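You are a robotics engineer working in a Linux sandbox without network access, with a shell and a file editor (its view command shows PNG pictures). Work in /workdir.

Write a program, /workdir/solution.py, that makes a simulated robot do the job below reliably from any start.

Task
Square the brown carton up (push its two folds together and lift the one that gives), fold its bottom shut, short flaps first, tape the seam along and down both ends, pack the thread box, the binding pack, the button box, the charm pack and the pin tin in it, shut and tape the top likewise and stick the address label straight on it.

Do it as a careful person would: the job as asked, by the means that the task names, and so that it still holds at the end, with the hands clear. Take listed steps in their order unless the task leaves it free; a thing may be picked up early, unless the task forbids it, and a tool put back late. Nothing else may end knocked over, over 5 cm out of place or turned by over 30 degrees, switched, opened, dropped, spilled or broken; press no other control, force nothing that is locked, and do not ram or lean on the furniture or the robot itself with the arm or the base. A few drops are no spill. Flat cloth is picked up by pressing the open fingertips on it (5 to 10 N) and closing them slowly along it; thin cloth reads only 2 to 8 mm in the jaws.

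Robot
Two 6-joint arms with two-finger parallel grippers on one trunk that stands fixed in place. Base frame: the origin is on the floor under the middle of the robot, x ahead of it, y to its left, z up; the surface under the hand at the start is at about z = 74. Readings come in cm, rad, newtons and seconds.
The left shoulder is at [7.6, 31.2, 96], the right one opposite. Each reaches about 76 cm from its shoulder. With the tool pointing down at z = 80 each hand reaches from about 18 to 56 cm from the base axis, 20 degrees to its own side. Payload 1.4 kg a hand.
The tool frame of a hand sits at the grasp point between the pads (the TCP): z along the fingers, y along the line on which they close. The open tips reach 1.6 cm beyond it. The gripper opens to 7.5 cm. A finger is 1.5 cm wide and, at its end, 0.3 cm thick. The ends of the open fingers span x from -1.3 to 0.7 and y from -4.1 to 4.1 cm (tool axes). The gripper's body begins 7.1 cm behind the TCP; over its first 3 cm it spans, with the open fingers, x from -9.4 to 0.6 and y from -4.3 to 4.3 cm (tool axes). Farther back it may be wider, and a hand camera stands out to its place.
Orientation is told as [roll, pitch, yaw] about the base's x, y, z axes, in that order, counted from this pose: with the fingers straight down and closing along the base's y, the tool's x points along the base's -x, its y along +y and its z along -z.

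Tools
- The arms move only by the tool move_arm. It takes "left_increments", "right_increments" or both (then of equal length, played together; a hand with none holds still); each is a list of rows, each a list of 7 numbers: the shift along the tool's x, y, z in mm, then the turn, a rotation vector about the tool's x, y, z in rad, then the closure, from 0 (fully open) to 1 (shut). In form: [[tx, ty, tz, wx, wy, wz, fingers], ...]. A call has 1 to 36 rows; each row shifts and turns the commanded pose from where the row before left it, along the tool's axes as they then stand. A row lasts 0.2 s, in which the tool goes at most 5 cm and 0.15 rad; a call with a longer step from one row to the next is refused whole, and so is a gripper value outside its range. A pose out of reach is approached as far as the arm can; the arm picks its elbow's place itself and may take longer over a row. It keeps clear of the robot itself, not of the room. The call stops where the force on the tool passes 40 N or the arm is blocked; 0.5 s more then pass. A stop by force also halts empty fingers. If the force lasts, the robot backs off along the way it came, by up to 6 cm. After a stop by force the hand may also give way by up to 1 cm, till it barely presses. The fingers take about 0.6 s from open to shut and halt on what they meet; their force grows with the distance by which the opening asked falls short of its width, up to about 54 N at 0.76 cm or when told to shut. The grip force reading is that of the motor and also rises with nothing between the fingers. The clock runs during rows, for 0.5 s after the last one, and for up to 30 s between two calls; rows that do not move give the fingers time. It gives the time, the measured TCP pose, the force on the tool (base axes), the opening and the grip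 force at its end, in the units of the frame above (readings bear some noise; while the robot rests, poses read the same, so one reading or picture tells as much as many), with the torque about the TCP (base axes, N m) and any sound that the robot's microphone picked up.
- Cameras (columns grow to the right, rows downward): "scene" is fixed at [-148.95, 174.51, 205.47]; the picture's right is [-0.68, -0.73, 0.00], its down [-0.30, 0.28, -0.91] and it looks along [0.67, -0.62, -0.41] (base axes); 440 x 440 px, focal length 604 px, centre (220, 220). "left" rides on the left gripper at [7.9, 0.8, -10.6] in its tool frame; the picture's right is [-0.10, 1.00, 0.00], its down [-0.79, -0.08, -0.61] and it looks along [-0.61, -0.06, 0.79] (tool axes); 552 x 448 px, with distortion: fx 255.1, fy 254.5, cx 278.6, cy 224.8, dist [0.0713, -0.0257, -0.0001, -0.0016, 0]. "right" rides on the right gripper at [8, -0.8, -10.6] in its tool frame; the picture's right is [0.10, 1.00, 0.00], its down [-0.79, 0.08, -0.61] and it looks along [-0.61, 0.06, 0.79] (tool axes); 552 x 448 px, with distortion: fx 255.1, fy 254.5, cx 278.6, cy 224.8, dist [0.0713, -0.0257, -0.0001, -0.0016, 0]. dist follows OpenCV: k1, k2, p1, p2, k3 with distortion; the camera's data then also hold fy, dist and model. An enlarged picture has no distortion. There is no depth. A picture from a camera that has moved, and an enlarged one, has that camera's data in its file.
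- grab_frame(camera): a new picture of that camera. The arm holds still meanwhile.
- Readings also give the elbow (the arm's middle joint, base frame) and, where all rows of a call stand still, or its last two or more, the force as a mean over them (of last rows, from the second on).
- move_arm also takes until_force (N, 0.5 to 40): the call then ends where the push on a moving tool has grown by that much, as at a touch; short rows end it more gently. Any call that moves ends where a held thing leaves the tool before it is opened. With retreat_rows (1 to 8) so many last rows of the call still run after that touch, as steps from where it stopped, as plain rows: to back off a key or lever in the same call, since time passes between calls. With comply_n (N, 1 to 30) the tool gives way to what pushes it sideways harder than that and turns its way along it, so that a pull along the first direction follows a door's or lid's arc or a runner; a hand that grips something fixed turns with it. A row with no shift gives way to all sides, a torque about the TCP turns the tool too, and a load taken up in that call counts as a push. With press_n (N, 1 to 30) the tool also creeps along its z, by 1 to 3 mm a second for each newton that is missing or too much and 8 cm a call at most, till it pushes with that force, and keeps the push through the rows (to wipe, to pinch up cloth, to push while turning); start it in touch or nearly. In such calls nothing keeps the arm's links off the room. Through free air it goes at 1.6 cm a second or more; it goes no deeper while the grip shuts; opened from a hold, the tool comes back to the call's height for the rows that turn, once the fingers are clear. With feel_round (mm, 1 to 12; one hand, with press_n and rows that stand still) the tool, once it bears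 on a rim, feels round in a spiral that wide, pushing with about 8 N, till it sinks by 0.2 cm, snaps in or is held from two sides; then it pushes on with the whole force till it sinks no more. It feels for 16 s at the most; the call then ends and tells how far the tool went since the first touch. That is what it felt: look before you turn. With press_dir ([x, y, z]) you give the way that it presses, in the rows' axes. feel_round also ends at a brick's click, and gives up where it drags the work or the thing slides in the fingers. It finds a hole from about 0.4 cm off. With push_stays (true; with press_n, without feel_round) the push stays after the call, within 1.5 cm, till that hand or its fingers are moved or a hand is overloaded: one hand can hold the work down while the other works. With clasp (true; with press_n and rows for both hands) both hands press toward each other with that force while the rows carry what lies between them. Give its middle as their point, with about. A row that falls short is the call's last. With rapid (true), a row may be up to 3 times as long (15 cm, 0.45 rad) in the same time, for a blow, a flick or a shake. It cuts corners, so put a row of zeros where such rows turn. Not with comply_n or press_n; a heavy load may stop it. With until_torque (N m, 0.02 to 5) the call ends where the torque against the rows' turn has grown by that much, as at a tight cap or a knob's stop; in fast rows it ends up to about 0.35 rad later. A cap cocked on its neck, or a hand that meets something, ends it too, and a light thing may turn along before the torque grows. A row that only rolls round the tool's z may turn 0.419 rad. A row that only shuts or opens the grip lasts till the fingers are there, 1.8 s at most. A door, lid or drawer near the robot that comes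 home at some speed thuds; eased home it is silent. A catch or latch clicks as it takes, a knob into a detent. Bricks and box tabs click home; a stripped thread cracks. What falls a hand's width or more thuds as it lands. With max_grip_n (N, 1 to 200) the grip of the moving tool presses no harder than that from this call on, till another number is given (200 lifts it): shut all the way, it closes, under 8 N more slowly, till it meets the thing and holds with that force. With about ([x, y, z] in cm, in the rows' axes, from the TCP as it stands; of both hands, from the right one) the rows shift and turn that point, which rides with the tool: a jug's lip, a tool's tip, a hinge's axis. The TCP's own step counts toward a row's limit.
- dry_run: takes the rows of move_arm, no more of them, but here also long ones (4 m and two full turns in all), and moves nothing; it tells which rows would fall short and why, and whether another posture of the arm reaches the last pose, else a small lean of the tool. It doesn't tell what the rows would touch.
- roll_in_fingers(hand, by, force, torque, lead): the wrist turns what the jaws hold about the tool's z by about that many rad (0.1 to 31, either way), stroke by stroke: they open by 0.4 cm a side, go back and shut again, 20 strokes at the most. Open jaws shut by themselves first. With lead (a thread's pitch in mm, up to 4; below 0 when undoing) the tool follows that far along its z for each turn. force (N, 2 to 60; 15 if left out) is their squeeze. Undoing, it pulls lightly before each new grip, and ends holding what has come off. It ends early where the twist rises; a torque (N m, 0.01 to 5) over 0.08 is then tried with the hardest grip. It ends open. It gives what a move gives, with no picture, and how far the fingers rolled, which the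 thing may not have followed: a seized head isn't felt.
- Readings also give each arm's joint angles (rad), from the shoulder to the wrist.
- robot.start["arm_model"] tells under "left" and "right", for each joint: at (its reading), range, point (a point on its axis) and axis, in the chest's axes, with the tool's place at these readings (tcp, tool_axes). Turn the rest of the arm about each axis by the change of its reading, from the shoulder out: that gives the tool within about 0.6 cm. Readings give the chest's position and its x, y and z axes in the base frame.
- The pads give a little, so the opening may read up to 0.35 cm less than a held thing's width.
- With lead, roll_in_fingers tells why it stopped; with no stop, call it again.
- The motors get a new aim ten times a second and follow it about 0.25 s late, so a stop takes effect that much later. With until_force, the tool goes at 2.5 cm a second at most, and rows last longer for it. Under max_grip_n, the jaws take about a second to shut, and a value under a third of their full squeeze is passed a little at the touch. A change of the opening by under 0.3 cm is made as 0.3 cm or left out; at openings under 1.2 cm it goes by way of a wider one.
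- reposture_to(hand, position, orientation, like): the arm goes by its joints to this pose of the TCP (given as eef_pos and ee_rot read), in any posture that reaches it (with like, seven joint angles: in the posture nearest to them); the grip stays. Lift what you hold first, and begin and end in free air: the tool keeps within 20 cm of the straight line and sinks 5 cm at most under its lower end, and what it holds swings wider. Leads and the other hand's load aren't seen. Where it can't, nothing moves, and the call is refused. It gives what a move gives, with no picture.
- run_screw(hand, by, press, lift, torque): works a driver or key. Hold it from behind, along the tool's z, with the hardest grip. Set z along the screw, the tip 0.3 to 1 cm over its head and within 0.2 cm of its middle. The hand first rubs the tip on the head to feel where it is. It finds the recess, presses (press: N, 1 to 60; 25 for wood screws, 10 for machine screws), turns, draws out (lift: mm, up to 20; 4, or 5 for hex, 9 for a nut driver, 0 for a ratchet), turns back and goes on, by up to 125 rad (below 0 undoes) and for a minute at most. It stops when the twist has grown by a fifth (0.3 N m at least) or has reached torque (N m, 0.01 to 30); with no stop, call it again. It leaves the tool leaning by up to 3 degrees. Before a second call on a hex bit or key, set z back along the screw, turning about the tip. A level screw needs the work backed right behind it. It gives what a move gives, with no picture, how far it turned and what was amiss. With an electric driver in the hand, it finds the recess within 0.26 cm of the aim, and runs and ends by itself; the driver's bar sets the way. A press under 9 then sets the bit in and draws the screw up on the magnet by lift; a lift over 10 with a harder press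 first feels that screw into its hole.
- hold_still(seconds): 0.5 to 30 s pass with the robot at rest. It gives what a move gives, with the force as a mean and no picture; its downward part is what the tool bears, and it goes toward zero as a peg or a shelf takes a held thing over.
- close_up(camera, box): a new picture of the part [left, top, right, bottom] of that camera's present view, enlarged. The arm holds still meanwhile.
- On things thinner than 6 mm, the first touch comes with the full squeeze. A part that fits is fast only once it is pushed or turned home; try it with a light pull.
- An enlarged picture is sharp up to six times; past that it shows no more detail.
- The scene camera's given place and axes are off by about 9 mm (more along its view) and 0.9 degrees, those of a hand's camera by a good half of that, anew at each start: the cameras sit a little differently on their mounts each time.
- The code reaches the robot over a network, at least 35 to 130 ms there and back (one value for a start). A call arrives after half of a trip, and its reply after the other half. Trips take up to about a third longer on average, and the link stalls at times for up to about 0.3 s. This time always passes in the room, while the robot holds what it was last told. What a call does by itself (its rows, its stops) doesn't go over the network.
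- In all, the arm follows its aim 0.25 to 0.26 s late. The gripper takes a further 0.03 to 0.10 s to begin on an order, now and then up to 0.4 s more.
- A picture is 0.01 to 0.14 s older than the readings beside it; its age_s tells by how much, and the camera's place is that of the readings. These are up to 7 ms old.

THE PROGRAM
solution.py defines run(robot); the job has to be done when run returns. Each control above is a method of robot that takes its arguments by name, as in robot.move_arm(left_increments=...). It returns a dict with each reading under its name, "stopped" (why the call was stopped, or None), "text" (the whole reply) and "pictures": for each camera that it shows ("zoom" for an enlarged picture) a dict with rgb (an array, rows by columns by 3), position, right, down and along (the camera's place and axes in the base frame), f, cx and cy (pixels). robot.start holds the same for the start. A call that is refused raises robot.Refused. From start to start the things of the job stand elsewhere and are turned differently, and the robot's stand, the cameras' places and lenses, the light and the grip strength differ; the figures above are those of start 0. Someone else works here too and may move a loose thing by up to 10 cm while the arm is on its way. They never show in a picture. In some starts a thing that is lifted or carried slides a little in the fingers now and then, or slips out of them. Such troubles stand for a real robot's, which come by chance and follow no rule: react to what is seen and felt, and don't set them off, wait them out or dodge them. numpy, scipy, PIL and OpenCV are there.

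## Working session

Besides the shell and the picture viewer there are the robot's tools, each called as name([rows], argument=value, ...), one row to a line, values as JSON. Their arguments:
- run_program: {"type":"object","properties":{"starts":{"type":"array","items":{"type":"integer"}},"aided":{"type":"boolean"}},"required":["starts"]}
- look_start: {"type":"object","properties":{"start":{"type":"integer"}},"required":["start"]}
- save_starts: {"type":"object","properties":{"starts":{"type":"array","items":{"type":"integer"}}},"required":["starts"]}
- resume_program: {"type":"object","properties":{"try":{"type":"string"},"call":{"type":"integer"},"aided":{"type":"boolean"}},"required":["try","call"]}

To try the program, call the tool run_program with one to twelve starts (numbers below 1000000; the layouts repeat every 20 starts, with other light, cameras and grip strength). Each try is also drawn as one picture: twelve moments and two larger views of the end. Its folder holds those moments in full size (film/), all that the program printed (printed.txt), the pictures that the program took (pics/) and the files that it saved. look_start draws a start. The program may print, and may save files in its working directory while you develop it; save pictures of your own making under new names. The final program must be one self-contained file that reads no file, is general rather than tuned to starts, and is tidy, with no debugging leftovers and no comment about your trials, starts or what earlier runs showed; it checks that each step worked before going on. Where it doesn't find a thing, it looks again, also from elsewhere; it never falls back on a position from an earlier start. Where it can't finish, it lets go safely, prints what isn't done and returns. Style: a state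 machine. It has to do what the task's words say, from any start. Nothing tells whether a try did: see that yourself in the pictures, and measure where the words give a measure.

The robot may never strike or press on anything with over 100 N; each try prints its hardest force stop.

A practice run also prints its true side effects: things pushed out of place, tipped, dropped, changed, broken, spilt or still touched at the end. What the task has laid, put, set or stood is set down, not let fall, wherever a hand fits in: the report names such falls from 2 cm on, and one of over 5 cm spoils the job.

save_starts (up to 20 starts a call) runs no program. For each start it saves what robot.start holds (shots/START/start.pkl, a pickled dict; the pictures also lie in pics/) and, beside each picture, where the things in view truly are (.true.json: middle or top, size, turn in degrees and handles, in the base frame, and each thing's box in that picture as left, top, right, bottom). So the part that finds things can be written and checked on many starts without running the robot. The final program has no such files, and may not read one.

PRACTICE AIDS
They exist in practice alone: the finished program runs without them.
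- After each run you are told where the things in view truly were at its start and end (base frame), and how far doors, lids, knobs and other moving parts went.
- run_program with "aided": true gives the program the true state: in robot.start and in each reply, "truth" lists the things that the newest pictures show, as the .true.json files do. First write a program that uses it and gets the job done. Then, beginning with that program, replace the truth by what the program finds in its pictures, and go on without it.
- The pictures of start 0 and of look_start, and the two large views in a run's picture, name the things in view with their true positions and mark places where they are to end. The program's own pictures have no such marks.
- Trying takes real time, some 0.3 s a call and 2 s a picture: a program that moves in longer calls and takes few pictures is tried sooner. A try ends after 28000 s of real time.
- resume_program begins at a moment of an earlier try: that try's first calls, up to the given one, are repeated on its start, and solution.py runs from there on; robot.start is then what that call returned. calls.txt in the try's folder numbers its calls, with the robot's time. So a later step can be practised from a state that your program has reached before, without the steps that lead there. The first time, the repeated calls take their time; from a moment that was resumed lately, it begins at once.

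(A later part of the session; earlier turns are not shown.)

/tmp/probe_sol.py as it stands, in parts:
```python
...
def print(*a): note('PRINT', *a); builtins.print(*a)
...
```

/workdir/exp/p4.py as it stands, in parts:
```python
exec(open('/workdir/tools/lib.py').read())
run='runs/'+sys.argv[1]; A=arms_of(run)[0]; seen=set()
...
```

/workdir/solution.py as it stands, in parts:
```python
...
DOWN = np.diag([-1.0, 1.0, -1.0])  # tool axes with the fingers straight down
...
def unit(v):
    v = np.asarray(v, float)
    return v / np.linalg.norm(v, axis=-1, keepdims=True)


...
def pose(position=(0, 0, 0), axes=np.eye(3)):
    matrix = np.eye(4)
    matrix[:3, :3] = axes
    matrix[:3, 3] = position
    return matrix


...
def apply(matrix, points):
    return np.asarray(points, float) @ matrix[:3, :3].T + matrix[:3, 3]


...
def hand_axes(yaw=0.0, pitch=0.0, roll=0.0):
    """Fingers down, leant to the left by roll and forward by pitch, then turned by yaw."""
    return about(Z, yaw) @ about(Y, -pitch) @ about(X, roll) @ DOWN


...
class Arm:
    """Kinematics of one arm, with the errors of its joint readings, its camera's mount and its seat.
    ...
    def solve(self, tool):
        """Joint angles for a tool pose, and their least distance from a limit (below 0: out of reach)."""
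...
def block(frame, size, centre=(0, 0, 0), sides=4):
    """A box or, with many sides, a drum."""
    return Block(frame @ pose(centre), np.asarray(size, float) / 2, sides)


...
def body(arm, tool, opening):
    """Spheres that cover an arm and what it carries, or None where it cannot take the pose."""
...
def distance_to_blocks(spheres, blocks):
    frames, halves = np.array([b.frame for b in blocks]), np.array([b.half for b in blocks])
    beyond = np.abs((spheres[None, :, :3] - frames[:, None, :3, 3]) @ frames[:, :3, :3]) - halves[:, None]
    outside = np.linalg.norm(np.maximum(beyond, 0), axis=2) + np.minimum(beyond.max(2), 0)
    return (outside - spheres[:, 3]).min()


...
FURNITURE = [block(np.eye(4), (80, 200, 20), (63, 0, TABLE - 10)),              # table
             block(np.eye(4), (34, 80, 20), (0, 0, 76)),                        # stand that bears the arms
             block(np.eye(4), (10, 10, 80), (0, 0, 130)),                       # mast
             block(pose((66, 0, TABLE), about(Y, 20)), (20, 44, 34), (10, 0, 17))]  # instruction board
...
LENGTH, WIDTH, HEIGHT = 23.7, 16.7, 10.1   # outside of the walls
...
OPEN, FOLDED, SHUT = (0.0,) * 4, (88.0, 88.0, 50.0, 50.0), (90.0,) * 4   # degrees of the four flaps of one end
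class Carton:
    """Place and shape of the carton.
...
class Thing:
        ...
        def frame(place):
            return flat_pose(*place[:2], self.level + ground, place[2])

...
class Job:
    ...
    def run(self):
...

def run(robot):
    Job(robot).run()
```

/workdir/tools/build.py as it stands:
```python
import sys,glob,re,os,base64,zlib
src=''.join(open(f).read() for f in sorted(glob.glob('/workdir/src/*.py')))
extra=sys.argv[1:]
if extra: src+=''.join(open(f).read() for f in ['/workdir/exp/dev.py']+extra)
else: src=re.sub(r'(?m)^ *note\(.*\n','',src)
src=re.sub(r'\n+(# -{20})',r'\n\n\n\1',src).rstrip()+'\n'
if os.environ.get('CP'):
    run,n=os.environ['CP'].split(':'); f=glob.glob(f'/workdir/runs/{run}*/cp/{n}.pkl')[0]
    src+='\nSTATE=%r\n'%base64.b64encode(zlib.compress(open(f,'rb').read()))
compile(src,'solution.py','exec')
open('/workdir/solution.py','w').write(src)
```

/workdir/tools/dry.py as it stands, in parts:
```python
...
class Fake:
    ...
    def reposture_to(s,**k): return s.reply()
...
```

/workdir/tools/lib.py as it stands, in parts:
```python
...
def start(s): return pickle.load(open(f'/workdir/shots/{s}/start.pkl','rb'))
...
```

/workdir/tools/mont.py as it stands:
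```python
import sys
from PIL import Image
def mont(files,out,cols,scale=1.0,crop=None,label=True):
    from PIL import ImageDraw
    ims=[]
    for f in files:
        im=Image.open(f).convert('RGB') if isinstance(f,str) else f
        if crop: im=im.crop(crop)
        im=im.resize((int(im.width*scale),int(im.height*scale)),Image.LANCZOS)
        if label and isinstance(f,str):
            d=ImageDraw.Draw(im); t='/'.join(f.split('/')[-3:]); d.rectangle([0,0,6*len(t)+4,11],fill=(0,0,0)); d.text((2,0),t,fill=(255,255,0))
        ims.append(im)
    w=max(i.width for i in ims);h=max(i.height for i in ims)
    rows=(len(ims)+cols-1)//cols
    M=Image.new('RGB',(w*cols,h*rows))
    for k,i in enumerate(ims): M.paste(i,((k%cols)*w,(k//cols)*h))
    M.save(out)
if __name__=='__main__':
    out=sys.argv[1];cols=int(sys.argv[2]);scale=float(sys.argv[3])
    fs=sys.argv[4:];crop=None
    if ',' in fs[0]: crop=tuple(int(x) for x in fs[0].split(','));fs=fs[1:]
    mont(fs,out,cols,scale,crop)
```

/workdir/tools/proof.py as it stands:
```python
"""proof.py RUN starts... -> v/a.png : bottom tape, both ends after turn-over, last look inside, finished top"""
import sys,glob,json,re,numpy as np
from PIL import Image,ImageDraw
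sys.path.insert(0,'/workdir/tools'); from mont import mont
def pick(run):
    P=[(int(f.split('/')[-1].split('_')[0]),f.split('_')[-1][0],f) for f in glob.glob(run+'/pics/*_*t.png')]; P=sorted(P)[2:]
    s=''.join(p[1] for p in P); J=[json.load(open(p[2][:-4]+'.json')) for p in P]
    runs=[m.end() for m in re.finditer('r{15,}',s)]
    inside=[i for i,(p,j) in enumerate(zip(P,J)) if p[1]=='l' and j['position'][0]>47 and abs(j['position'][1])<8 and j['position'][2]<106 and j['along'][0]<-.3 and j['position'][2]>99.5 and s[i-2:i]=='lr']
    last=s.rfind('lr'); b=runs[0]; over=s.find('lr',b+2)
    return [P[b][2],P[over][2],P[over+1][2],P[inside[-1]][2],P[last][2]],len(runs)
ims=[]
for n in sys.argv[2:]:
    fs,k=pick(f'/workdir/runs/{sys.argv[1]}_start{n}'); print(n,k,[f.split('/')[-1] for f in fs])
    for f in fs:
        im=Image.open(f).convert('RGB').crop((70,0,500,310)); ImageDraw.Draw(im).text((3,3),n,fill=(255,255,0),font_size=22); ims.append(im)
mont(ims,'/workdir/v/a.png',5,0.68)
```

View /workdir/v/a.png

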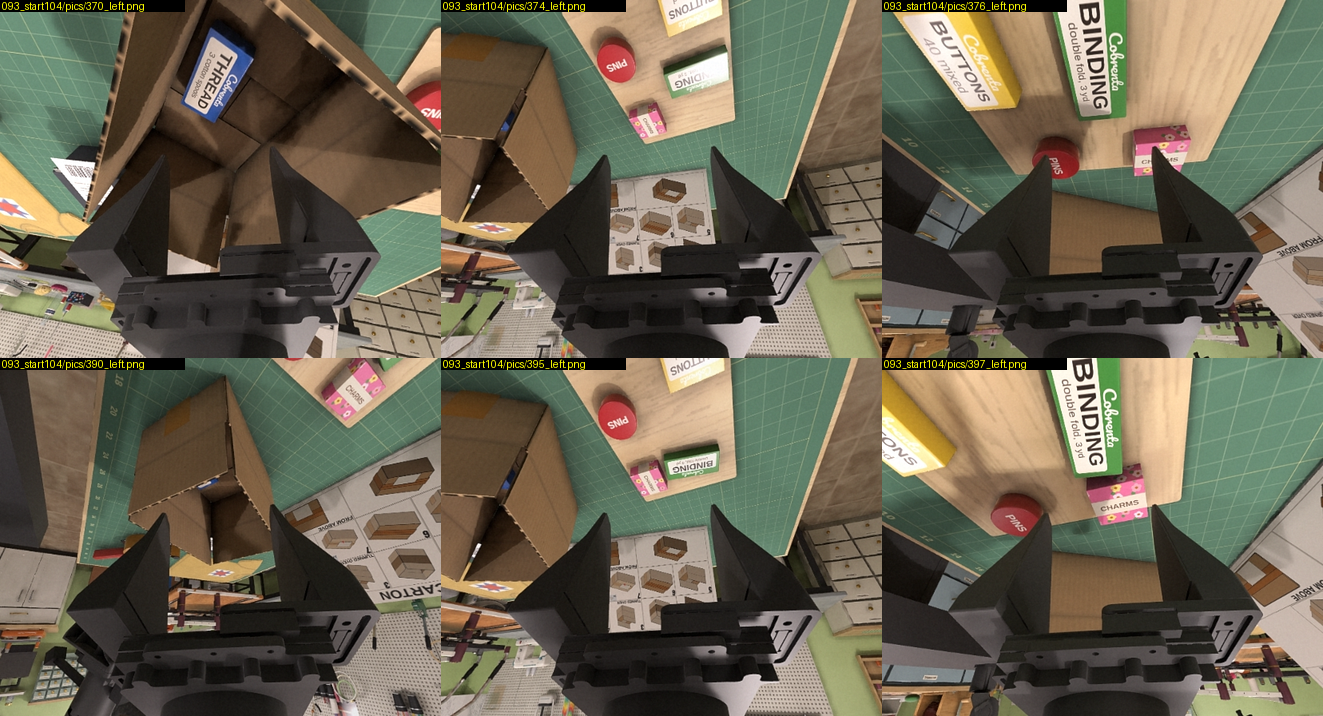

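```bash
cd /workdir && for n in 495 471 446 475; do cut -c1-150 runs/094_start148/pics/${n}_left.json; echo; done; sed -i "s/^    inside=.*/    ref=json.load(open('\/workdir\/runs\/094_start148\/pics\/495_left.json')); inside=[i for i,(p,j) in enumerate(zip(P,J)) if p[1]=='l' and np.dot(j['along'],ref['along'])>.97 and np.linalg.norm(np.subtract(j['position'],ref['position']))<4 and s[i-2:i]=='lr']/" tools/proof.py; python3 tools/proof.py 094 140 141 142 143 144 145
```

```text
{"position": [28.97, -5.03, 100.38], "right": [-0.0225, 0.9887, -0.1483], "down": [0.6892, 0.1228, 0.7141], "along": [0.7242, -0.0861, -0.6842], "f": 

{"position": [29.03, -5.12, 100.45], "right": [-0.0253, 0.9888, -0.147], "down": [0.6916, 0.1235, 0.7117], "along": [0.7218, -0.0836, -0.687], "f": 25

{"position": [28.94, -5.11, 100.59], "right": [-0.0229, 0.9887, -0.1485], "down": [0.6883, 0.1233, 0.7149], "along": [0.7251, -0.0859, -0.6833], "f": 

{"position": [24.86, 23.34, 105.63], "right": [0.4401, 0.8969, 0.0439], "down": [0.4881, -0.28, 0.8266], "along": [0.7537, -0.3423, -0.561], "f": 255.

140 2 ['292_left.png', '296_left.png', '297_right.png', '479_left.png', '718_left.png']
141 2 ['291_left.png', '295_left.png', '296_right.png', '478_left.png', '714_left.png']
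142 2 ['291_left.png', '295_left.png', '296_right.png', '479_left.png', '713_left.png']
143 2 ['293_left.png', '297_left.png', '298_right.png', '481_left.png', '721_left.png']
144 2 ['309_left.png', '313_left.png', '314_right.png', '501_left.png', '740_left.png']
145 2 ['295_left.png', '300_left.png', '301_right.png', '516_left.png', '769_left.png']
```

```bash
cd /workdir && sed -i "s/s.find('lr',b+2)/s.find('lr',s.find('lr',b+2)+2)/" tools/proof.py && python3 tools/proof.py 094 140 141 142 143 144 145
```

```text
140 2 ['292_left.png', '312_left.png', '313_right.png', '479_left.png', '718_left.png']
141 2 ['291_left.png', '312_left.png', '313_right.png', '478_left.png', '714_left.png']
142 2 ['291_left.png', '311_left.png', '312_right.png', '479_left.png', '713_left.png']
143 2 ['293_left.png', '313_left.png', '314_right.png', '481_left.png', '721_left.png']
144 2 ['309_left.png', '330_left.png', '331_right.png', '501_left.png', '740_left.png']
145 2 ['295_left.png', '316_left.png', '317_right.png', '516_left.png', '769_left.png']
```

View /workdir/v/a.png

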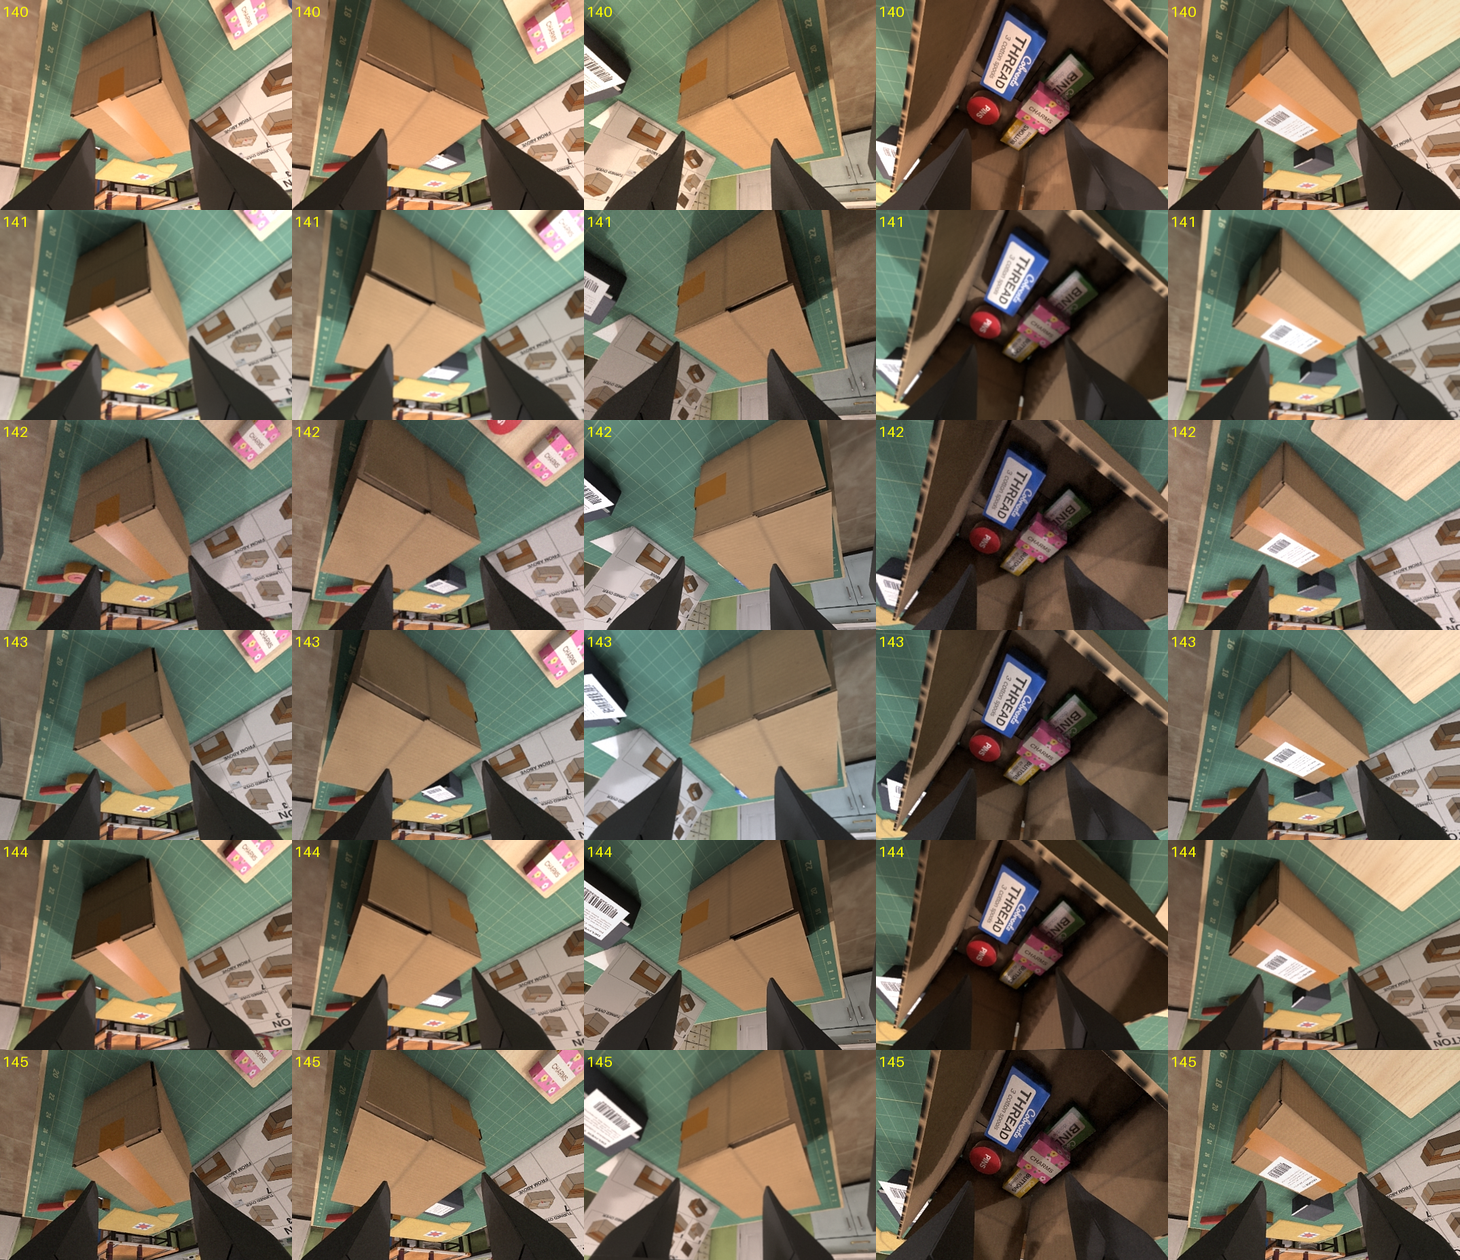

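```bash
cd /workdir && python3 tools/proof.py 094 146 147 148 149 150 151
```

```text
146 2 ['292_left.png', '313_left.png', '314_right.png', '480_left.png', '722_left.png']
147 2 ['290_left.png', '311_left.png', '312_right.png', '479_left.png', '716_left.png']
148 2 ['285_left.png', '306_left.png', '307_right.png', '495_left.png', '767_left.png']
149 2 ['296_left.png', '316_left.png', '317_right.png', '505_left.png', '745_left.png']
150 2 ['270_left.png', '291_left.png', '292_right.png', '460_left.png', '693_left.png']
151 2 ['288_left.png', '309_left.png', '310_right.png', '483_left.png', '723_left.png']
```

View /workdir/v/a.png

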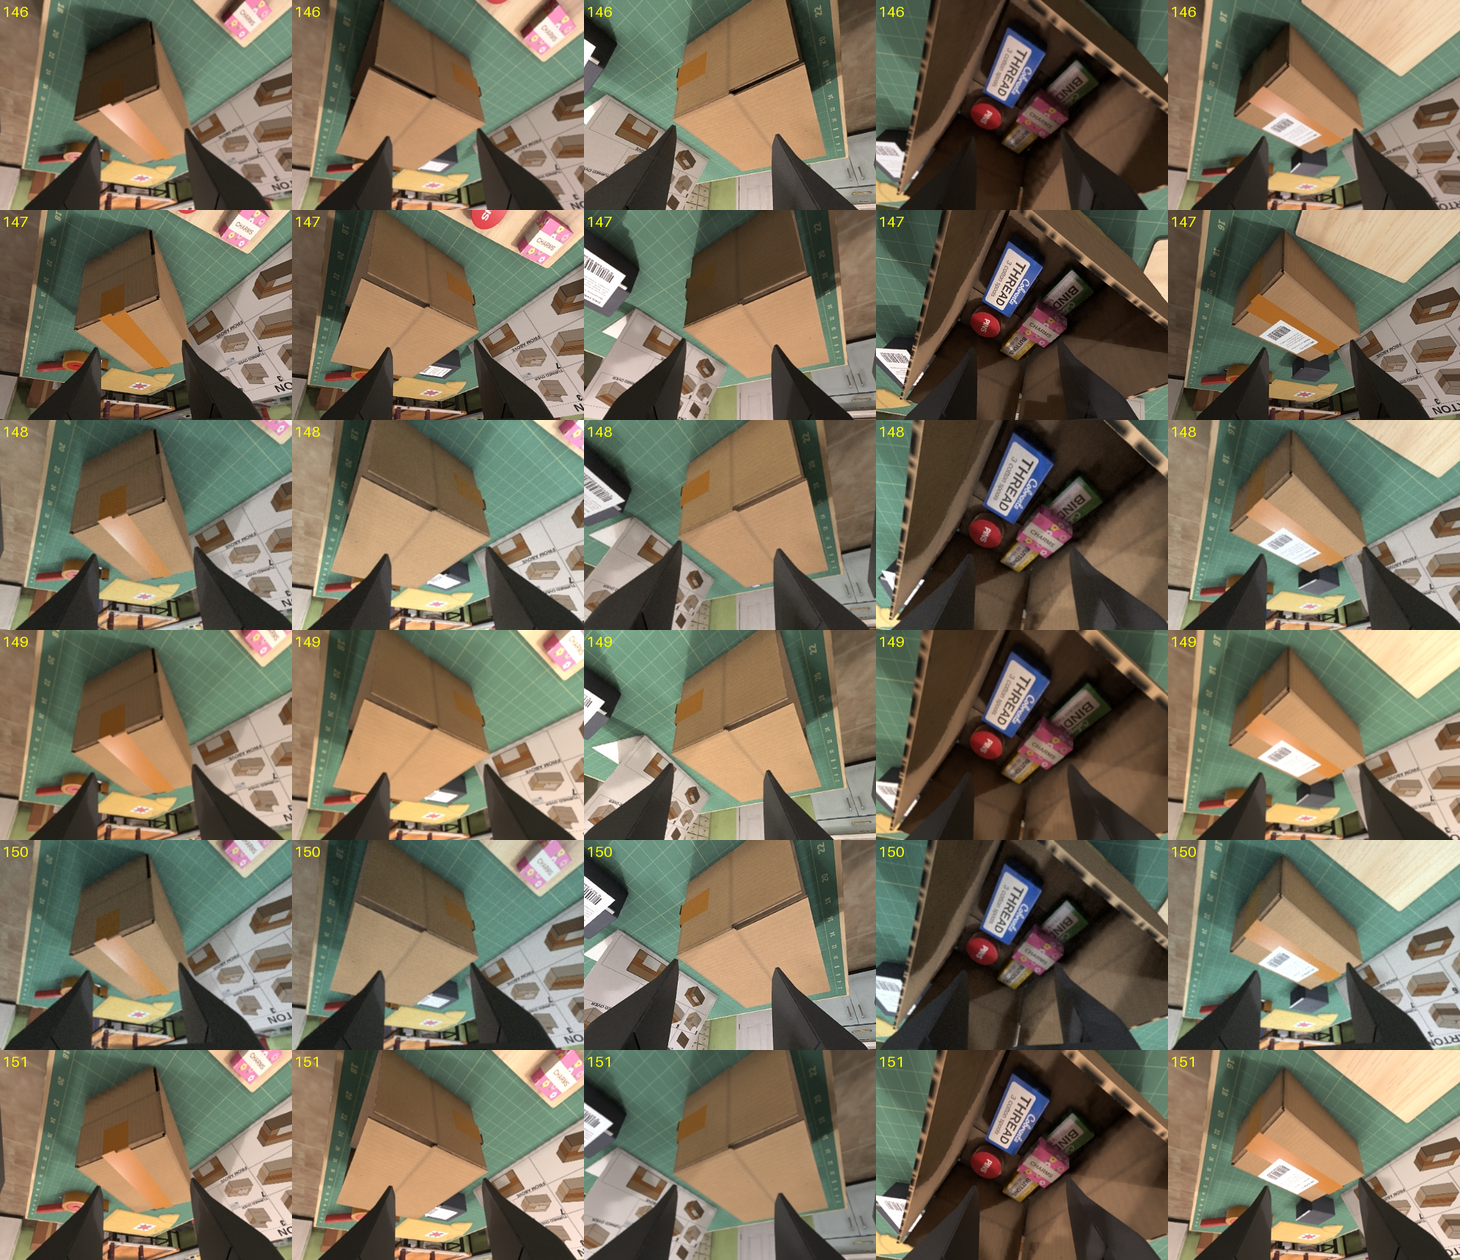

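```bash
cd /workdir && python3 tools/mont.py v/a.png 4 0.6 runs/094_start148/pics/{631,637,641,645,649,651,729,736}_right.png
```

```text
(no output)
```

View /workdir/v/a.png

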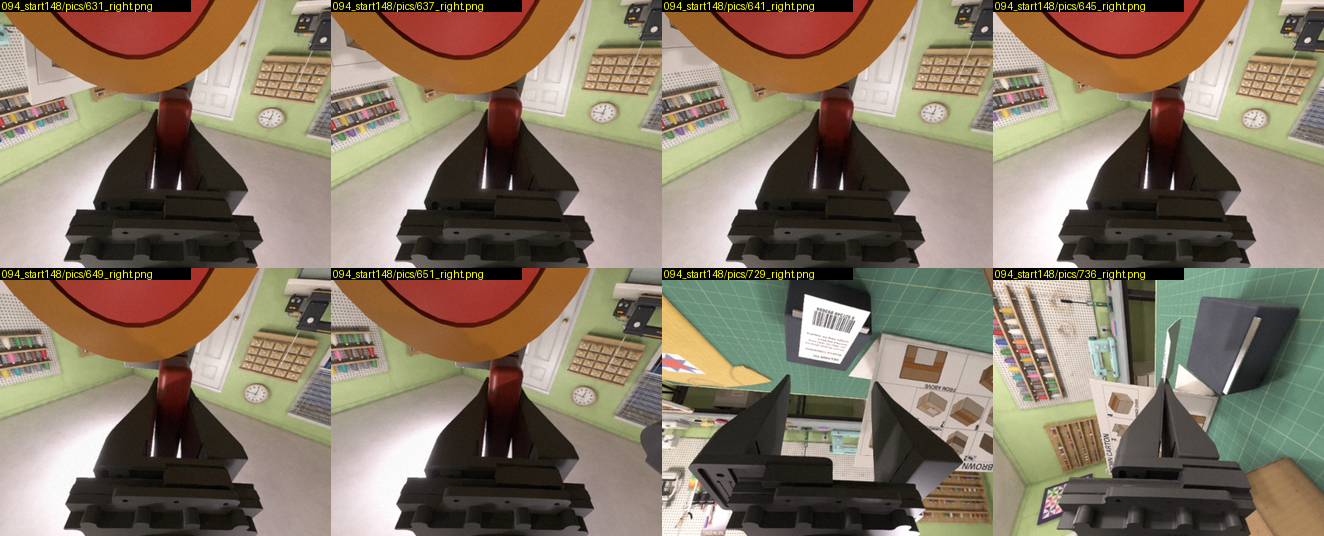

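```bash
cd /workdir && cat > /tmp/farlook.py <<'EOF'
exec(open('/workdir/tools/lib.py').read())
st=start(16); arm=Arm('right',st); C=Carton((42.3,-4.2,167),False,flaps=SHUT,under=SHUT)
blocks=FURNITURE+C.blocks()+[block(np.eye(4),(20,20,8),(62.5,-31,78))]
W=apply(C.frame,(-LENGTH/2,0,1)); N=-C.frame[:3,0]; best=[]
rng=np.random.default_rng(0)
for _ in range(30000):
    p=rng.uniform((52,-28,86),(66,-8,100)); a=rng.uniform((60,-20,-50),(150,30,10)); T=pose(p,hand_axes(*a))
    q,m=arm.solve(T)
    if m<.15: continue
    eye=apply(T,(8,-.8,-10.6)); d=unit(W-eye); look=T[:3,:3]@unit((-.5,.06,.86))
    if d@look<.9: continue
    c=distance_to_blocks(body(arm,T,7.5),blocks)
    if c>3: best.append((-d@N,c,m,T,q))
best.sort(key=lambda b:-b[0]); f,c,m,T,q=best[0]
print(f,c,m,T[:3,3],Rotation.from_matrix(T[:3,:3]@DOWN).as_euler('xyz'),q)
open('/workdir/exp/farlook.py','w').write('''def run(robot):
    robot.reposture_to(hand="right", position=[45, -35, 100], orientation=[0, -0.2, 0.5])
    robot.reposture_to(hand="right", position=%r, orientation=%r, like=%r)
    robot.grab_frame(camera="right")
'''%(T[:3,3].round(1).tolist(),Rotation.from_matrix(T[:3,:3]@DOWN).as_euler('xyz').round(3).tolist(),np.insert(q,2,0).round(2).tolist()))
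EOF
python3 /tmp/farlook.py; cmp solution.py /tmp/final_094.py && cp exp/farlook.py solution.py; cat solution.py; for n in 140 141 142 143 144 145 146 147 148 149 150 151; do echo -n "$n:$(tail -1 runs/094_start$n/calls.txt | cut -d' ' -f1) "; done
```

```text
0.6714730132420391 3.6491423639995557 0.17245306481726574 [ 62.41 -10.55  88.22] [-0.57 -0.44  2.35] [ 0.22  1.09  0.7   1.04  0.94 -1.89]
def run(robot):
    robot.reposture_to(hand="right", position=[45, -35, 100], orientation=[0, -0.2, 0.5])
    robot.reposture_to(hand="right", position=[62.4, -10.6, 88.2], orientation=[-0.565, -0.437, 2.352], like=[0.22, 1.09, 0.0, 0.7, 1.04, 0.94, -1.89])
    robot.grab_frame(camera="right")
140:678 141:674 142:674 143:682 144:699 145:729 146:682 147:677 148:727 149:705 150:653 151:683 
```

resume_program(try="094_start148", call=727)

```text
start 148: the program ran to its end; ended at 1479 s after 3 calls; force stops 0; side effects: none; picture: runs/095_start148/film.png
truly, at the start (base frame, cm): brown carton middle [40.3, -9.4, 74.2], turned -90.0 degrees; thread box middle [55.1, 28.6, 76.1], turned -83.0 degrees; brown carton inside top [35.8, -9.5, 82.3], turned -90.0 degrees; binding pack middle [46.1, 27.6, 75.6], turned -83.0 degrees; button box middle [37.1, 27.5, 75.9], turned -83.0 degrees; charm pack middle [53.3, 17.6, 75.8], turned -83.0 degrees; pin tin middle [41.4, 16.4, 75.7], turned -83.0 degrees; address label middle [59.7, -29.4, 81.5], turned -99.0 degrees; brown carton left bottom flap middle [31.5, -5.9, 74.8], turned to 0.0 degrees (shut 90.0, open 0.0); brown carton front bottom flap middle [31.1, -9.5, 74.2], turned to 0.0 degrees (shut 90.0, open 0.0); brown carton left wall middle [40.3, -5.9, 74.8], turned to 2.0 degrees (shut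 90.0, open 0.0); brown carton back bottom flap middle [31.2, -25.5, 75.1], turned to 0.0 degrees (shut 90.0, open 0.0); order board middle [46.7, 23.1, 74.3], turned -83.0 degrees; brown carton back wall middle [40.3, -25.4, 75.1], turned to 178.0 degrees (shut 90.0, open 0.0); brown carton right bottom flap middle [31.6, -29.0, 74.5], turned to -0.0 degrees (shut 90.0, open 0.0); brown carton left top flap middle [49.0, -5.9, 74.8], turned to 0.0 degrees (shut 90.0, open 0.0)
truly, at the end (base frame, cm): brown carton middle [43.4, 3.5, 79.2], turned -17.0 degrees; thread box middle [38.1, -7.7, 76.2], turned -15.0 degrees; brown carton inside top [41.1, -4.4, 74.8], turned -17.0 degrees; binding pack middle [40.3, -0.5, 75.6], turned -23.0 degrees; button box middle [49.3, -3.4, 76.0], turned -20.0 degrees; charm pack middle [43.2, -1.8, 77.6], turned -17.0 degrees; pin tin middle [47.1, -9.8, 75.9], turned -13.0 degrees; address label middle [39.9, -8.3, 84.5], turned -107.0 degrees; brown carton right wall middle [52.3, -7.7, 79.2], turned to 89.5 degrees (shut 90.0, open 0.0); brown carton right top flap middle [48.4, -6.6, 83.9], turned to 90.0 degrees (shut 90.0, open 0.0); carton leaflet middle [77.3, 1.2, 87.3], turned -97.0 degrees; label feeder middle [62.3, -29.8, 77.7], turned -99.0 degrees; brown carton front top flap middle [42.2, -0.4, 84.3], turned to 90.1 degrees (shut 90.0, open 0.0); brown carton back top flap middle [40.0, -8.4, 84.3], turned to 90.3 degrees (shut 90.0, open 0.0); brown carton back wall middle [38.8, -12.3, 79.2], turned to 90.5 degrees (shut 90.0, open 0.0); brown carton front bottom flap middle [42.2, -0.4, 74.2], turned to 90.0 degrees (shut 90.0, open 0.0)
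truly, parts that move: brown carton left bottom flap turns from 90 (shut) to 0 (open) degrees: 0 at the start, 0 to 152.5 on the way, 89.7 at the end; brown carton front bottom flap turns from 90 (shut) to 0 (open) degrees: 0 at the start, -2.5 to 90.3 on the way, 90 at the end; brown carton left wall turns from 90 (shut) to 0 (open) degrees: 2 at the start, 2 to 95.9 on the way, 89.5 at the end; brown carton back bottom flap turns from 90 (shut) to 0 (open) degrees: 0 at the start, -2.1 to 90.3 on the way, 90 at the end; brown carton back wall turns from 90 (shut) to 0 (open) degrees: 178 at the start, 45 to 178 on the way, 90.5 at the end; brown carton right bottom flap turns from 90 (shut) to 0 (open) degrees: -0 at the start, -0 to 151.8 on the way, 89.7 at the end; brown carton left top flap turns from 90 (shut) to 0 (open) degrees: 0 at the start, 0 to 137.9 on the way, 90 at the end; brown carton right wall turns from 90 (shut) to 0 (open) degrees: 2 at the start, 2 to 135 on the way, 89.5 at the end
```

```bash
cd /workdir; ls runs/095_start148/pics | tail -4; f=$(ls runs/095_start148/pics/*_right.png | tail -1); python3 tools/mont.py v/a.png 1 1 $f
```

```text
790_right.json
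790_right.png
```

View /workdir/v/a.png

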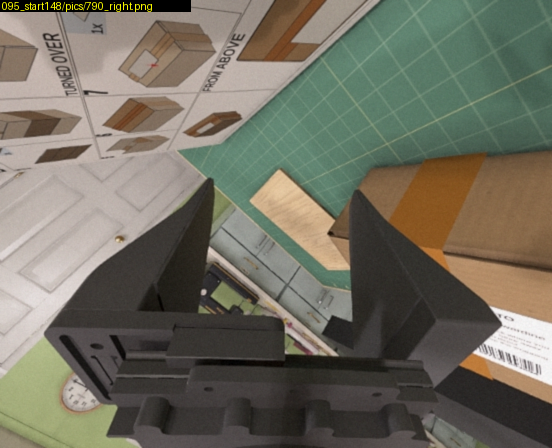

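resume_program(try="094_start145", call=729)

```text
start 145: the program ran to its end; ended at 1460 s after 3 calls; force stops 0; side effects: none; picture: runs/096_start145/film.png
truly, at the start (base frame, cm): brown carton middle [43.6, -6.7, 74.2], turned -124.0 degrees; thread box middle [56.0, 25.0, 76.1], turned -90.0 degrees; brown carton inside top [39.9, -4.2, 82.3], turned -124.0 degrees; binding pack middle [47.0, 25.0, 75.6], turned -90.0 degrees; button box middle [38.0, 26.0, 75.9], turned -90.0 degrees; charm pack middle [53.0, 14.3, 75.8], turned -90.0 degrees; pin tin middle [41.0, 14.5, 75.7], turned -90.0 degrees; address label middle [57.5, -28.7, 81.5], turned -94.0 degrees; brown carton back bottom flap middle [27.0, -14.7, 75.1], turned to 0.0 degrees (shut 90.0, open 0.0); brown carton right bottom flap middle [25.4, -17.9, 74.5], turned to -0.0 degrees (shut 90.0, open 0.0); brown carton back wall middle [34.6, -19.9, 75.1], turned to 178.0 degrees (shut 90.0, open 0.0); brown carton right wall middle [32.6, -22.8, 74.5], turned to 2.0 degrees (shut 90.0, open 0.0); brown carton front bottom flap middle [36.1, -1.6, 74.2], turned to 0.0 degrees (shut 90.0, open 0.0); brown carton left bottom flap middle [38.4, 1.1, 74.8], turned to 0.0 degrees (shut 90.0, open 0.0); brown carton back top flap middle [42.1, -25.1, 75.1], turned to 0.0 degrees (shut 90.0, open 0.0); brown carton left wall middle [45.6, -3.8, 74.8], turned to 2.0 degrees (shut 90.0, open 0.0)
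truly, at the end (base frame, cm): brown carton middle [43.8, 3.5, 79.2], turned -12.0 degrees; thread box middle [40.1, -8.0, 76.1], turned -9.0 degrees; binding pack middle [41.6, -0.9, 75.6], turned -17.0 degrees; button box middle [50.3, -2.9, 76.0], turned -14.0 degrees; charm pack middle [44.2, -1.8, 77.7], turned -13.0 degrees; pin tin middle [49.0, -10.0, 75.9], turned -12.0 degrees; address label middle [41.2, -8.3, 84.5], turned -102.0 degrees; brown carton right wall middle [53.7, -7.0, 79.2], turned to 88.2 degrees (shut 90.0, open 0.0); brown carton right top flap middle [49.7, -6.3, 83.9], turned to 90.0 degrees (shut 90.0, open 0.0); carton leaflet middle [77.6, 1.4, 87.3], turned -88.0 degrees; brown carton back top flap middle [41.6, -8.6, 84.3], turned to 90.3 degrees (shut 90.0, open 0.0); label feeder middle [60.1, -28.8, 77.7], turned -94.0 degrees; brown carton front top flap middle [42.9, -0.5, 84.3], turned to 90.1 degrees (shut 90.0, open 0.0); brown carton back wall middle [40.7, -12.6, 79.2], turned to 91.8 degrees (shut 90.0, open 0.0); brown carton back bottom flap middle [41.6, -8.6, 74.2], turned to 90.0 degrees (shut 90.0, open 0.0); brown carton front bottom flap middle [42.9, -0.5, 74.2], turned to 90.0 degrees (shut 90.0, open 0.0)
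truly, parts that move: brown carton back bottom flap turns from 90 (shut) to 0 (open) degrees: 0 at the start, -2.4 to 90.4 on the way, 90 at the end; brown carton right bottom flap turns from 90 (shut) to 0 (open) degrees: -0 at the start, -0 to 154.4 on the way, 89.7 at the end; brown carton back wall turns from 90 (shut) to 0 (open) degrees: 178 at the start, 45 to 178 on the way, 91.8 at the end; brown carton right wall turns from 90 (shut) to 0 (open) degrees: 2 at the start, 2 to 135 on the way, 88.2 at the end; brown carton front bottom flap turns from 90 (shut) to 0 (open) degrees: 0 at the start, -2.3 to 90.3 on the way, 90 at the end; brown carton left bottom flap turns from 90 (shut) to 0 (open) degrees: 0 at the start, 0 to 152.4 on the way, 89.7 at the end; brown carton back top flap turns from 90 (shut) to 0 (open) degrees: 0 at the start, 0 to 90.3 on the way, 90.3 at the end; brown carton left wall turns from 90 (shut) to 0 (open) degrees: 2 at the start, 2 to 94.6 on the way, 88.2 at the end
```

resume_program(try="094_start140", call=678)

```text
start 140: the program ran to its end; ended at 1368 s after 3 calls; force stops 0; side effects: none; picture: runs/097_start140/film.png
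truly, at the start (base frame, cm): brown carton middle [42.3, -9.7, 74.2], turned -92.0 degrees; thread box middle [58.1, 22.6, 76.1], turned -103.0 degrees; brown carton inside top [37.8, -9.6, 82.3], turned -92.0 degrees; binding pack middle [49.4, 24.6, 75.6], turned -103.0 degrees; button box middle [40.9, 27.7, 75.9], turned -103.0 degrees; charm pack middle [52.8, 12.8, 75.8], turned -103.0 degrees; pin tin middle [41.1, 15.8, 75.7], turned -103.0 degrees; address label middle [60.0, -30.3, 81.5], turned -102.0 degrees; brown carton back bottom flap middle [32.7, -25.5, 75.1], turned to 0.0 degrees (shut 90.0, open 0.0); brown carton back wall middle [41.8, -25.7, 75.1], turned to 178.0 degrees (shut 90.0, open 0.0); brown carton front bottom flap middle [33.1, -9.5, 74.2], turned to 0.0 degrees (shut 90.0, open 0.0); brown carton right bottom flap middle [33.0, -29.0, 74.5], turned to -0.0 degrees (shut 90.0, open 0.0); brown carton left bottom flap middle [33.6, -6.0, 74.8], turned to 0.0 degrees (shut 90.0, open 0.0); brown carton right wall middle [41.7, -29.3, 74.5], turned to 2.0 degrees (shut 90.0, open 0.0); brown carton left wall middle [42.3, -6.2, 74.8], turned to 2.0 degrees (shut 90.0, open 0.0); brown carton back top flap middle [51.0, -26.0, 75.1], turned to 0.0 degrees (shut 90.0, open 0.0)
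truly, at the end (base frame, cm): brown carton middle [43.9, 3.7, 79.2], turned -17.0 degrees; binding pack middle [41.3, -0.6, 75.6], turned -21.0 degrees; button box middle [50.2, -2.9, 76.0], turned 161.0 degrees; charm pack middle [44.0, -1.5, 77.6], turned -17.0 degrees; pin tin middle [47.7, -9.7, 75.9], turned -31.0 degrees; address label middle [40.5, -8.0, 84.5], turned -107.0 degrees; brown carton right wall middle [52.8, -7.5, 79.2], turned to 89.6 degrees (shut 90.0, open 0.0); brown carton right top flap middle [48.9, -6.3, 83.9], turned to 90.0 degrees (shut 90.0, open 0.0); carton leaflet middle [79.5, 1.0, 87.3], turned -88.0 degrees; brown carton front top flap middle [42.8, -0.2, 84.3], turned to 90.1 degrees (shut 90.0, open 0.0); brown carton back top flap middle [40.5, -8.1, 84.3], turned to 90.3 degrees (shut 90.0, open 0.0); label feeder middle [62.6, -30.8, 77.7], turned -102.0 degrees; brown carton back wall middle [39.3, -12.0, 79.2], turned to 90.4 degrees (shut 90.0, open 0.0); brown carton left top flap middle [34.3, -1.9, 83.9], turned to 90.0 degrees (shut 90.0, open 0.0); brown carton left bottom flap middle [34.3, -1.9, 74.5], turned to 89.7 degrees (shut 90.0, open 0.0); brown carton left wall middle [30.4, -0.7, 79.2], turned to 89.6 degrees (shut 90.0, open 0.0)
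truly, parts that move: brown carton back bottom flap turns from 90 (shut) to 0 (open) degrees: 0 at the start, -3.2 to 90.4 on the way, 90 at the end; brown carton back wall turns from 90 (shut) to 0 (open) degrees: 178 at the start, 45 to 178 on the way, 90.4 at the end; brown carton front bottom flap turns from 90 (shut) to 0 (open) degrees: 0 at the start, -1.7 to 90.3 on the way, 90 at the end; brown carton right bottom flap turns from 90 (shut) to 0 (open) degrees: -0 at the start, -0 to 154.8 on the way, 89.7 at the end; brown carton left bottom flap turns from 90 (shut) to 0 (open) degrees: 0 at the start, 0 to 152.5 on the way, 89.7 at the end; brown carton right wall turns from 90 (shut) to 0 (open) degrees: 2 at the start, 2 to 135 on the way, 89.6 at the end; brown carton left wall turns from 90 (shut) to 0 (open) degrees: 2 at the start, 2 to 135 on the way, 89.6 at the end; brown carton back top flap turns from 90 (shut) to 0 (open) degrees: 0 at the start, 0 to 90.3 on the way, 90.3 at the end
```

resume_program(try="094_start141", call=674)

```text
start 141: the program ran to its end; ended at 1366 s after 3 calls; force stops 0; side effects: none; picture: runs/098_start141/film.png
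truly, at the start (base frame, cm): brown carton middle [37.0, -10.2, 74.2], turned -81.0 degrees; thread box middle [56.9, 26.5, 76.1], turned -91.0 degrees; brown carton inside top [32.6, -10.9, 82.3], turned -81.0 degrees; binding pack middle [47.9, 26.6, 75.6], turned -91.0 degrees; button box middle [38.9, 27.8, 75.9], turned -91.0 degrees; charm pack middle [53.7, 15.8, 75.8], turned -91.0 degrees; pin tin middle [41.7, 16.2, 75.7], turned -91.0 degrees; address label middle [62.3, -30.8, 81.5], turned -81.0 degrees; brown carton back wall middle [39.4, -26.0, 75.1], turned to 178.0 degrees (shut 90.0, open 0.0); brown carton back bottom flap middle [30.4, -27.4, 75.1], turned to 0.0 degrees (shut 90.0, open 0.0); brown carton left wall middle [36.5, -6.8, 74.8], turned to 2.0 degrees (shut 90.0, open 0.0); brown carton front bottom flap middle [28.0, -11.6, 74.2], turned to 0.0 degrees (shut 90.0, open 0.0); brown carton left bottom flap middle [27.8, -8.1, 74.8], turned to 0.0 degrees (shut 90.0, open 0.0); brown carton right wall middle [39.9, -29.5, 74.5], turned to 2.0 degrees (shut 90.0, open 0.0); brown carton back top flap middle [48.4, -24.7, 75.1], turned to 0.0 degrees (shut 90.0, open 0.0); brown carton right bottom flap middle [31.3, -30.8, 74.5], turned to -0.0 degrees (shut 90.0, open 0.0)
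truly, at the end (base frame, cm): brown carton middle [44.3, 4.1, 79.2], turned -11.0 degrees; thread box middle [40.3, -7.2, 76.2], turned -8.0 degrees; binding pack middle [41.5, 0.4, 75.6], turned -16.0 degrees; button box middle [50.9, -1.4, 76.0], turned -13.0 degrees; charm pack middle [44.7, -0.6, 77.6], turned -12.0 degrees; pin tin middle [49.4, -8.5, 75.9], turned -14.0 degrees; address label middle [41.8, -7.3, 84.5], turned -101.0 degrees; brown carton right wall middle [54.2, -6.2, 79.2], turned to 89.6 degrees (shut 90.0, open 0.0); brown carton right top flap middle [50.2, -5.4, 83.9], turned to 89.9 degrees (shut 90.0, open 0.0); brown carton back top flap middle [42.0, -8.0, 84.3], turned to 90.2 degrees (shut 90.0, open 0.0); carton leaflet middle [79.3, 1.7, 87.3], turned -93.0 degrees; brown carton front top flap middle [43.5, 0.1, 84.3], turned to 90.1 degrees (shut 90.0, open 0.0); label feeder middle [64.8, -30.3, 77.7], turned -81.0 degrees; brown carton back wall middle [41.2, -12.0, 79.2], turned to 90.4 degrees (shut 90.0, open 0.0); brown carton left top flap middle [35.3, -2.4, 83.9], turned to 89.9 degrees (shut 90.0, open 0.0); brown carton left wall middle [31.3, -1.7, 79.2], turned to 89.6 degrees (shut 90.0, open 0.0)
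truly, parts that move: brown carton back wall turns from 90 (shut) to 0 (open) degrees: 178 at the start, 45 to 178 on the way, 90.4 at the end; brown carton back bottom flap turns from 90 (shut) to 0 (open) degrees: 0 at the start, -2.9 to 90.3 on the way, 90 at the end; brown carton left wall turns from 90 (shut) to 0 (open) degrees: 2 at the start, 2 to 96.4 on the way, 89.6 at the end; brown carton front bottom flap turns from 90 (shut) to 0 (open) degrees: 0 at the start, -2.2 to 90.3 on the way, 90 at the end; brown carton left bottom flap turns from 90 (shut) to 0 (open) degrees: 0 at the start, 0 to 152.6 on the way, 89.7 at the end; brown carton right wall turns from 90 (shut) to 0 (open) degrees: 2 at the start, 2 to 135 on the way, 89.6 at the end; brown carton back top flap turns from 90 (shut) to 0 (open) degrees: 0 at the start, 0 to 90.3 on the way, 90.2 at the end; brown carton right bottom flap turns from 90 (shut) to 0 (open) degrees: -0 at the start, -0 to 153 on the way, 89.7 at the end
```

resume_program(try="094_start142", call=674)

```text
start 142: the program ran to its end; ended at 1360 s after 3 calls; force stops 0; side effects: none; picture: runs/099_start142/film.png
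truly, at the start (base frame, cm): thread box middle [56.3, 24.6, 76.1], turned -89.0 degrees; brown carton inside top [37.6, -8.2, 82.3], turned -107.0 degrees; binding pack middle [47.3, 24.5, 75.6], turned -89.0 degrees; button box middle [38.3, 25.4, 75.9], turned -89.0 degrees; charm pack middle [53.4, 13.9, 75.8], turned -89.0 degrees; pin tin middle [41.4, 14.0, 75.7], turned -89.0 degrees; address label middle [62.1, -31.2, 81.5], turned -104.0 degrees; brown carton back wall middle [37.2, -24.8, 75.1], turned to 178.0 degrees (shut 90.0, open 0.0); brown carton back bottom flap middle [28.5, -22.1, 75.1], turned to 0.0 degrees (shut 90.0, open 0.0); brown carton right wall middle [36.1, -28.2, 74.5], turned to 2.0 degrees (shut 90.0, open 0.0); brown carton right bottom flap middle [27.8, -25.6, 74.5], turned to -0.0 degrees (shut 90.0, open 0.0); brown carton front bottom flap middle [33.2, -6.8, 74.2], turned to 0.0 degrees (shut 90.0, open 0.0); brown carton left wall middle [42.9, -6.2, 74.8], turned to 2.0 degrees (shut 90.0, open 0.0); brown carton left bottom flap middle [34.6, -3.6, 74.8], turned to 0.0 degrees (shut 90.0, open 0.0); brown carton back top flap middle [45.9, -27.5, 75.1], turned to 0.0 degrees (shut 90.0, open 0.0); brown carton right top flap middle [44.5, -30.7, 74.5], turned to -0.0 degrees (shut 90.0, open 0.0)
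truly, at the end (base frame, cm): brown carton middle [43.2, 3.8, 79.2], turned -13.0 degrees; thread box middle [38.7, -7.6, 76.2], turned -9.0 degrees; binding pack middle [40.8, -0.3, 75.6], turned -18.0 degrees; button box middle [49.6, -2.3, 76.0], turned -14.0 degrees; charm pack middle [43.5, -1.3, 77.7], turned -13.0 degrees; pin tin middle [48.0, -9.0, 75.9], turned -15.0 degrees; address label middle [40.4, -7.9, 84.5], turned -103.0 degrees; brown carton right wall middle [52.8, -6.8, 79.2], turned to 89.6 degrees (shut 90.0, open 0.0); brown carton right top flap middle [48.8, -5.9, 83.9], turned to 90.0 degrees (shut 90.0, open 0.0); brown carton back top flap middle [40.5, -8.2, 84.3], turned to 90.3 degrees (shut 90.0, open 0.0); brown carton front top flap middle [42.3, -0.2, 84.3], turned to 90.1 degrees (shut 90.0, open 0.0); carton leaflet middle [81.8, 2.2, 87.3], turned -98.0 degrees; label feeder middle [64.6, -31.8, 77.7], turned -104.0 degrees; brown carton back wall middle [39.6, -12.2, 79.2], turned to 90.4 degrees (shut 90.0, open 0.0); brown carton left top flap middle [34.0, -2.5, 83.9], turned to 90.0 degrees (shut 90.0, open 0.0); brown carton left wall middle [30.0, -1.6, 79.2], turned to 89.6 degrees (shut 90.0, open 0.0)
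truly, parts that move: brown carton back wall turns from 90 (shut) to 0 (open) degrees: 178 at the start, 45 to 178 on the way, 90.4 at the end; brown carton back bottom flap turns from 90 (shut) to 0 (open) degrees: 0 at the start, -2.2 to 90.4 on the way, 90 at the end; brown carton right wall turns from 90 (shut) to 0 (open) degrees: 2 at the start, 2 to 135 on the way, 89.6 at the end; brown carton right bottom flap turns from 90 (shut) to 0 (open) degrees: -0 at the start, -0 to 156.3 on the way, 89.7 at the end; brown carton front bottom flap turns from 90 (shut) to 0 (open) degrees: 0 at the start, -1.5 to 90.3 on the way, 90 at the end; brown carton left wall turns from 90 (shut) to 0 (open) degrees: 2 at the start, 2 to 135 on the way, 89.6 at the end; brown carton left bottom flap turns from 90 (shut) to 0 (open) degrees: 0 at the start, 0 to 152.7 on the way, 89.7 at the end; brown carton back top flap turns from 90 (shut) to 0 (open) degrees: 0 at the start, 0 to 90.3 on the way, 90.3 at the end
```

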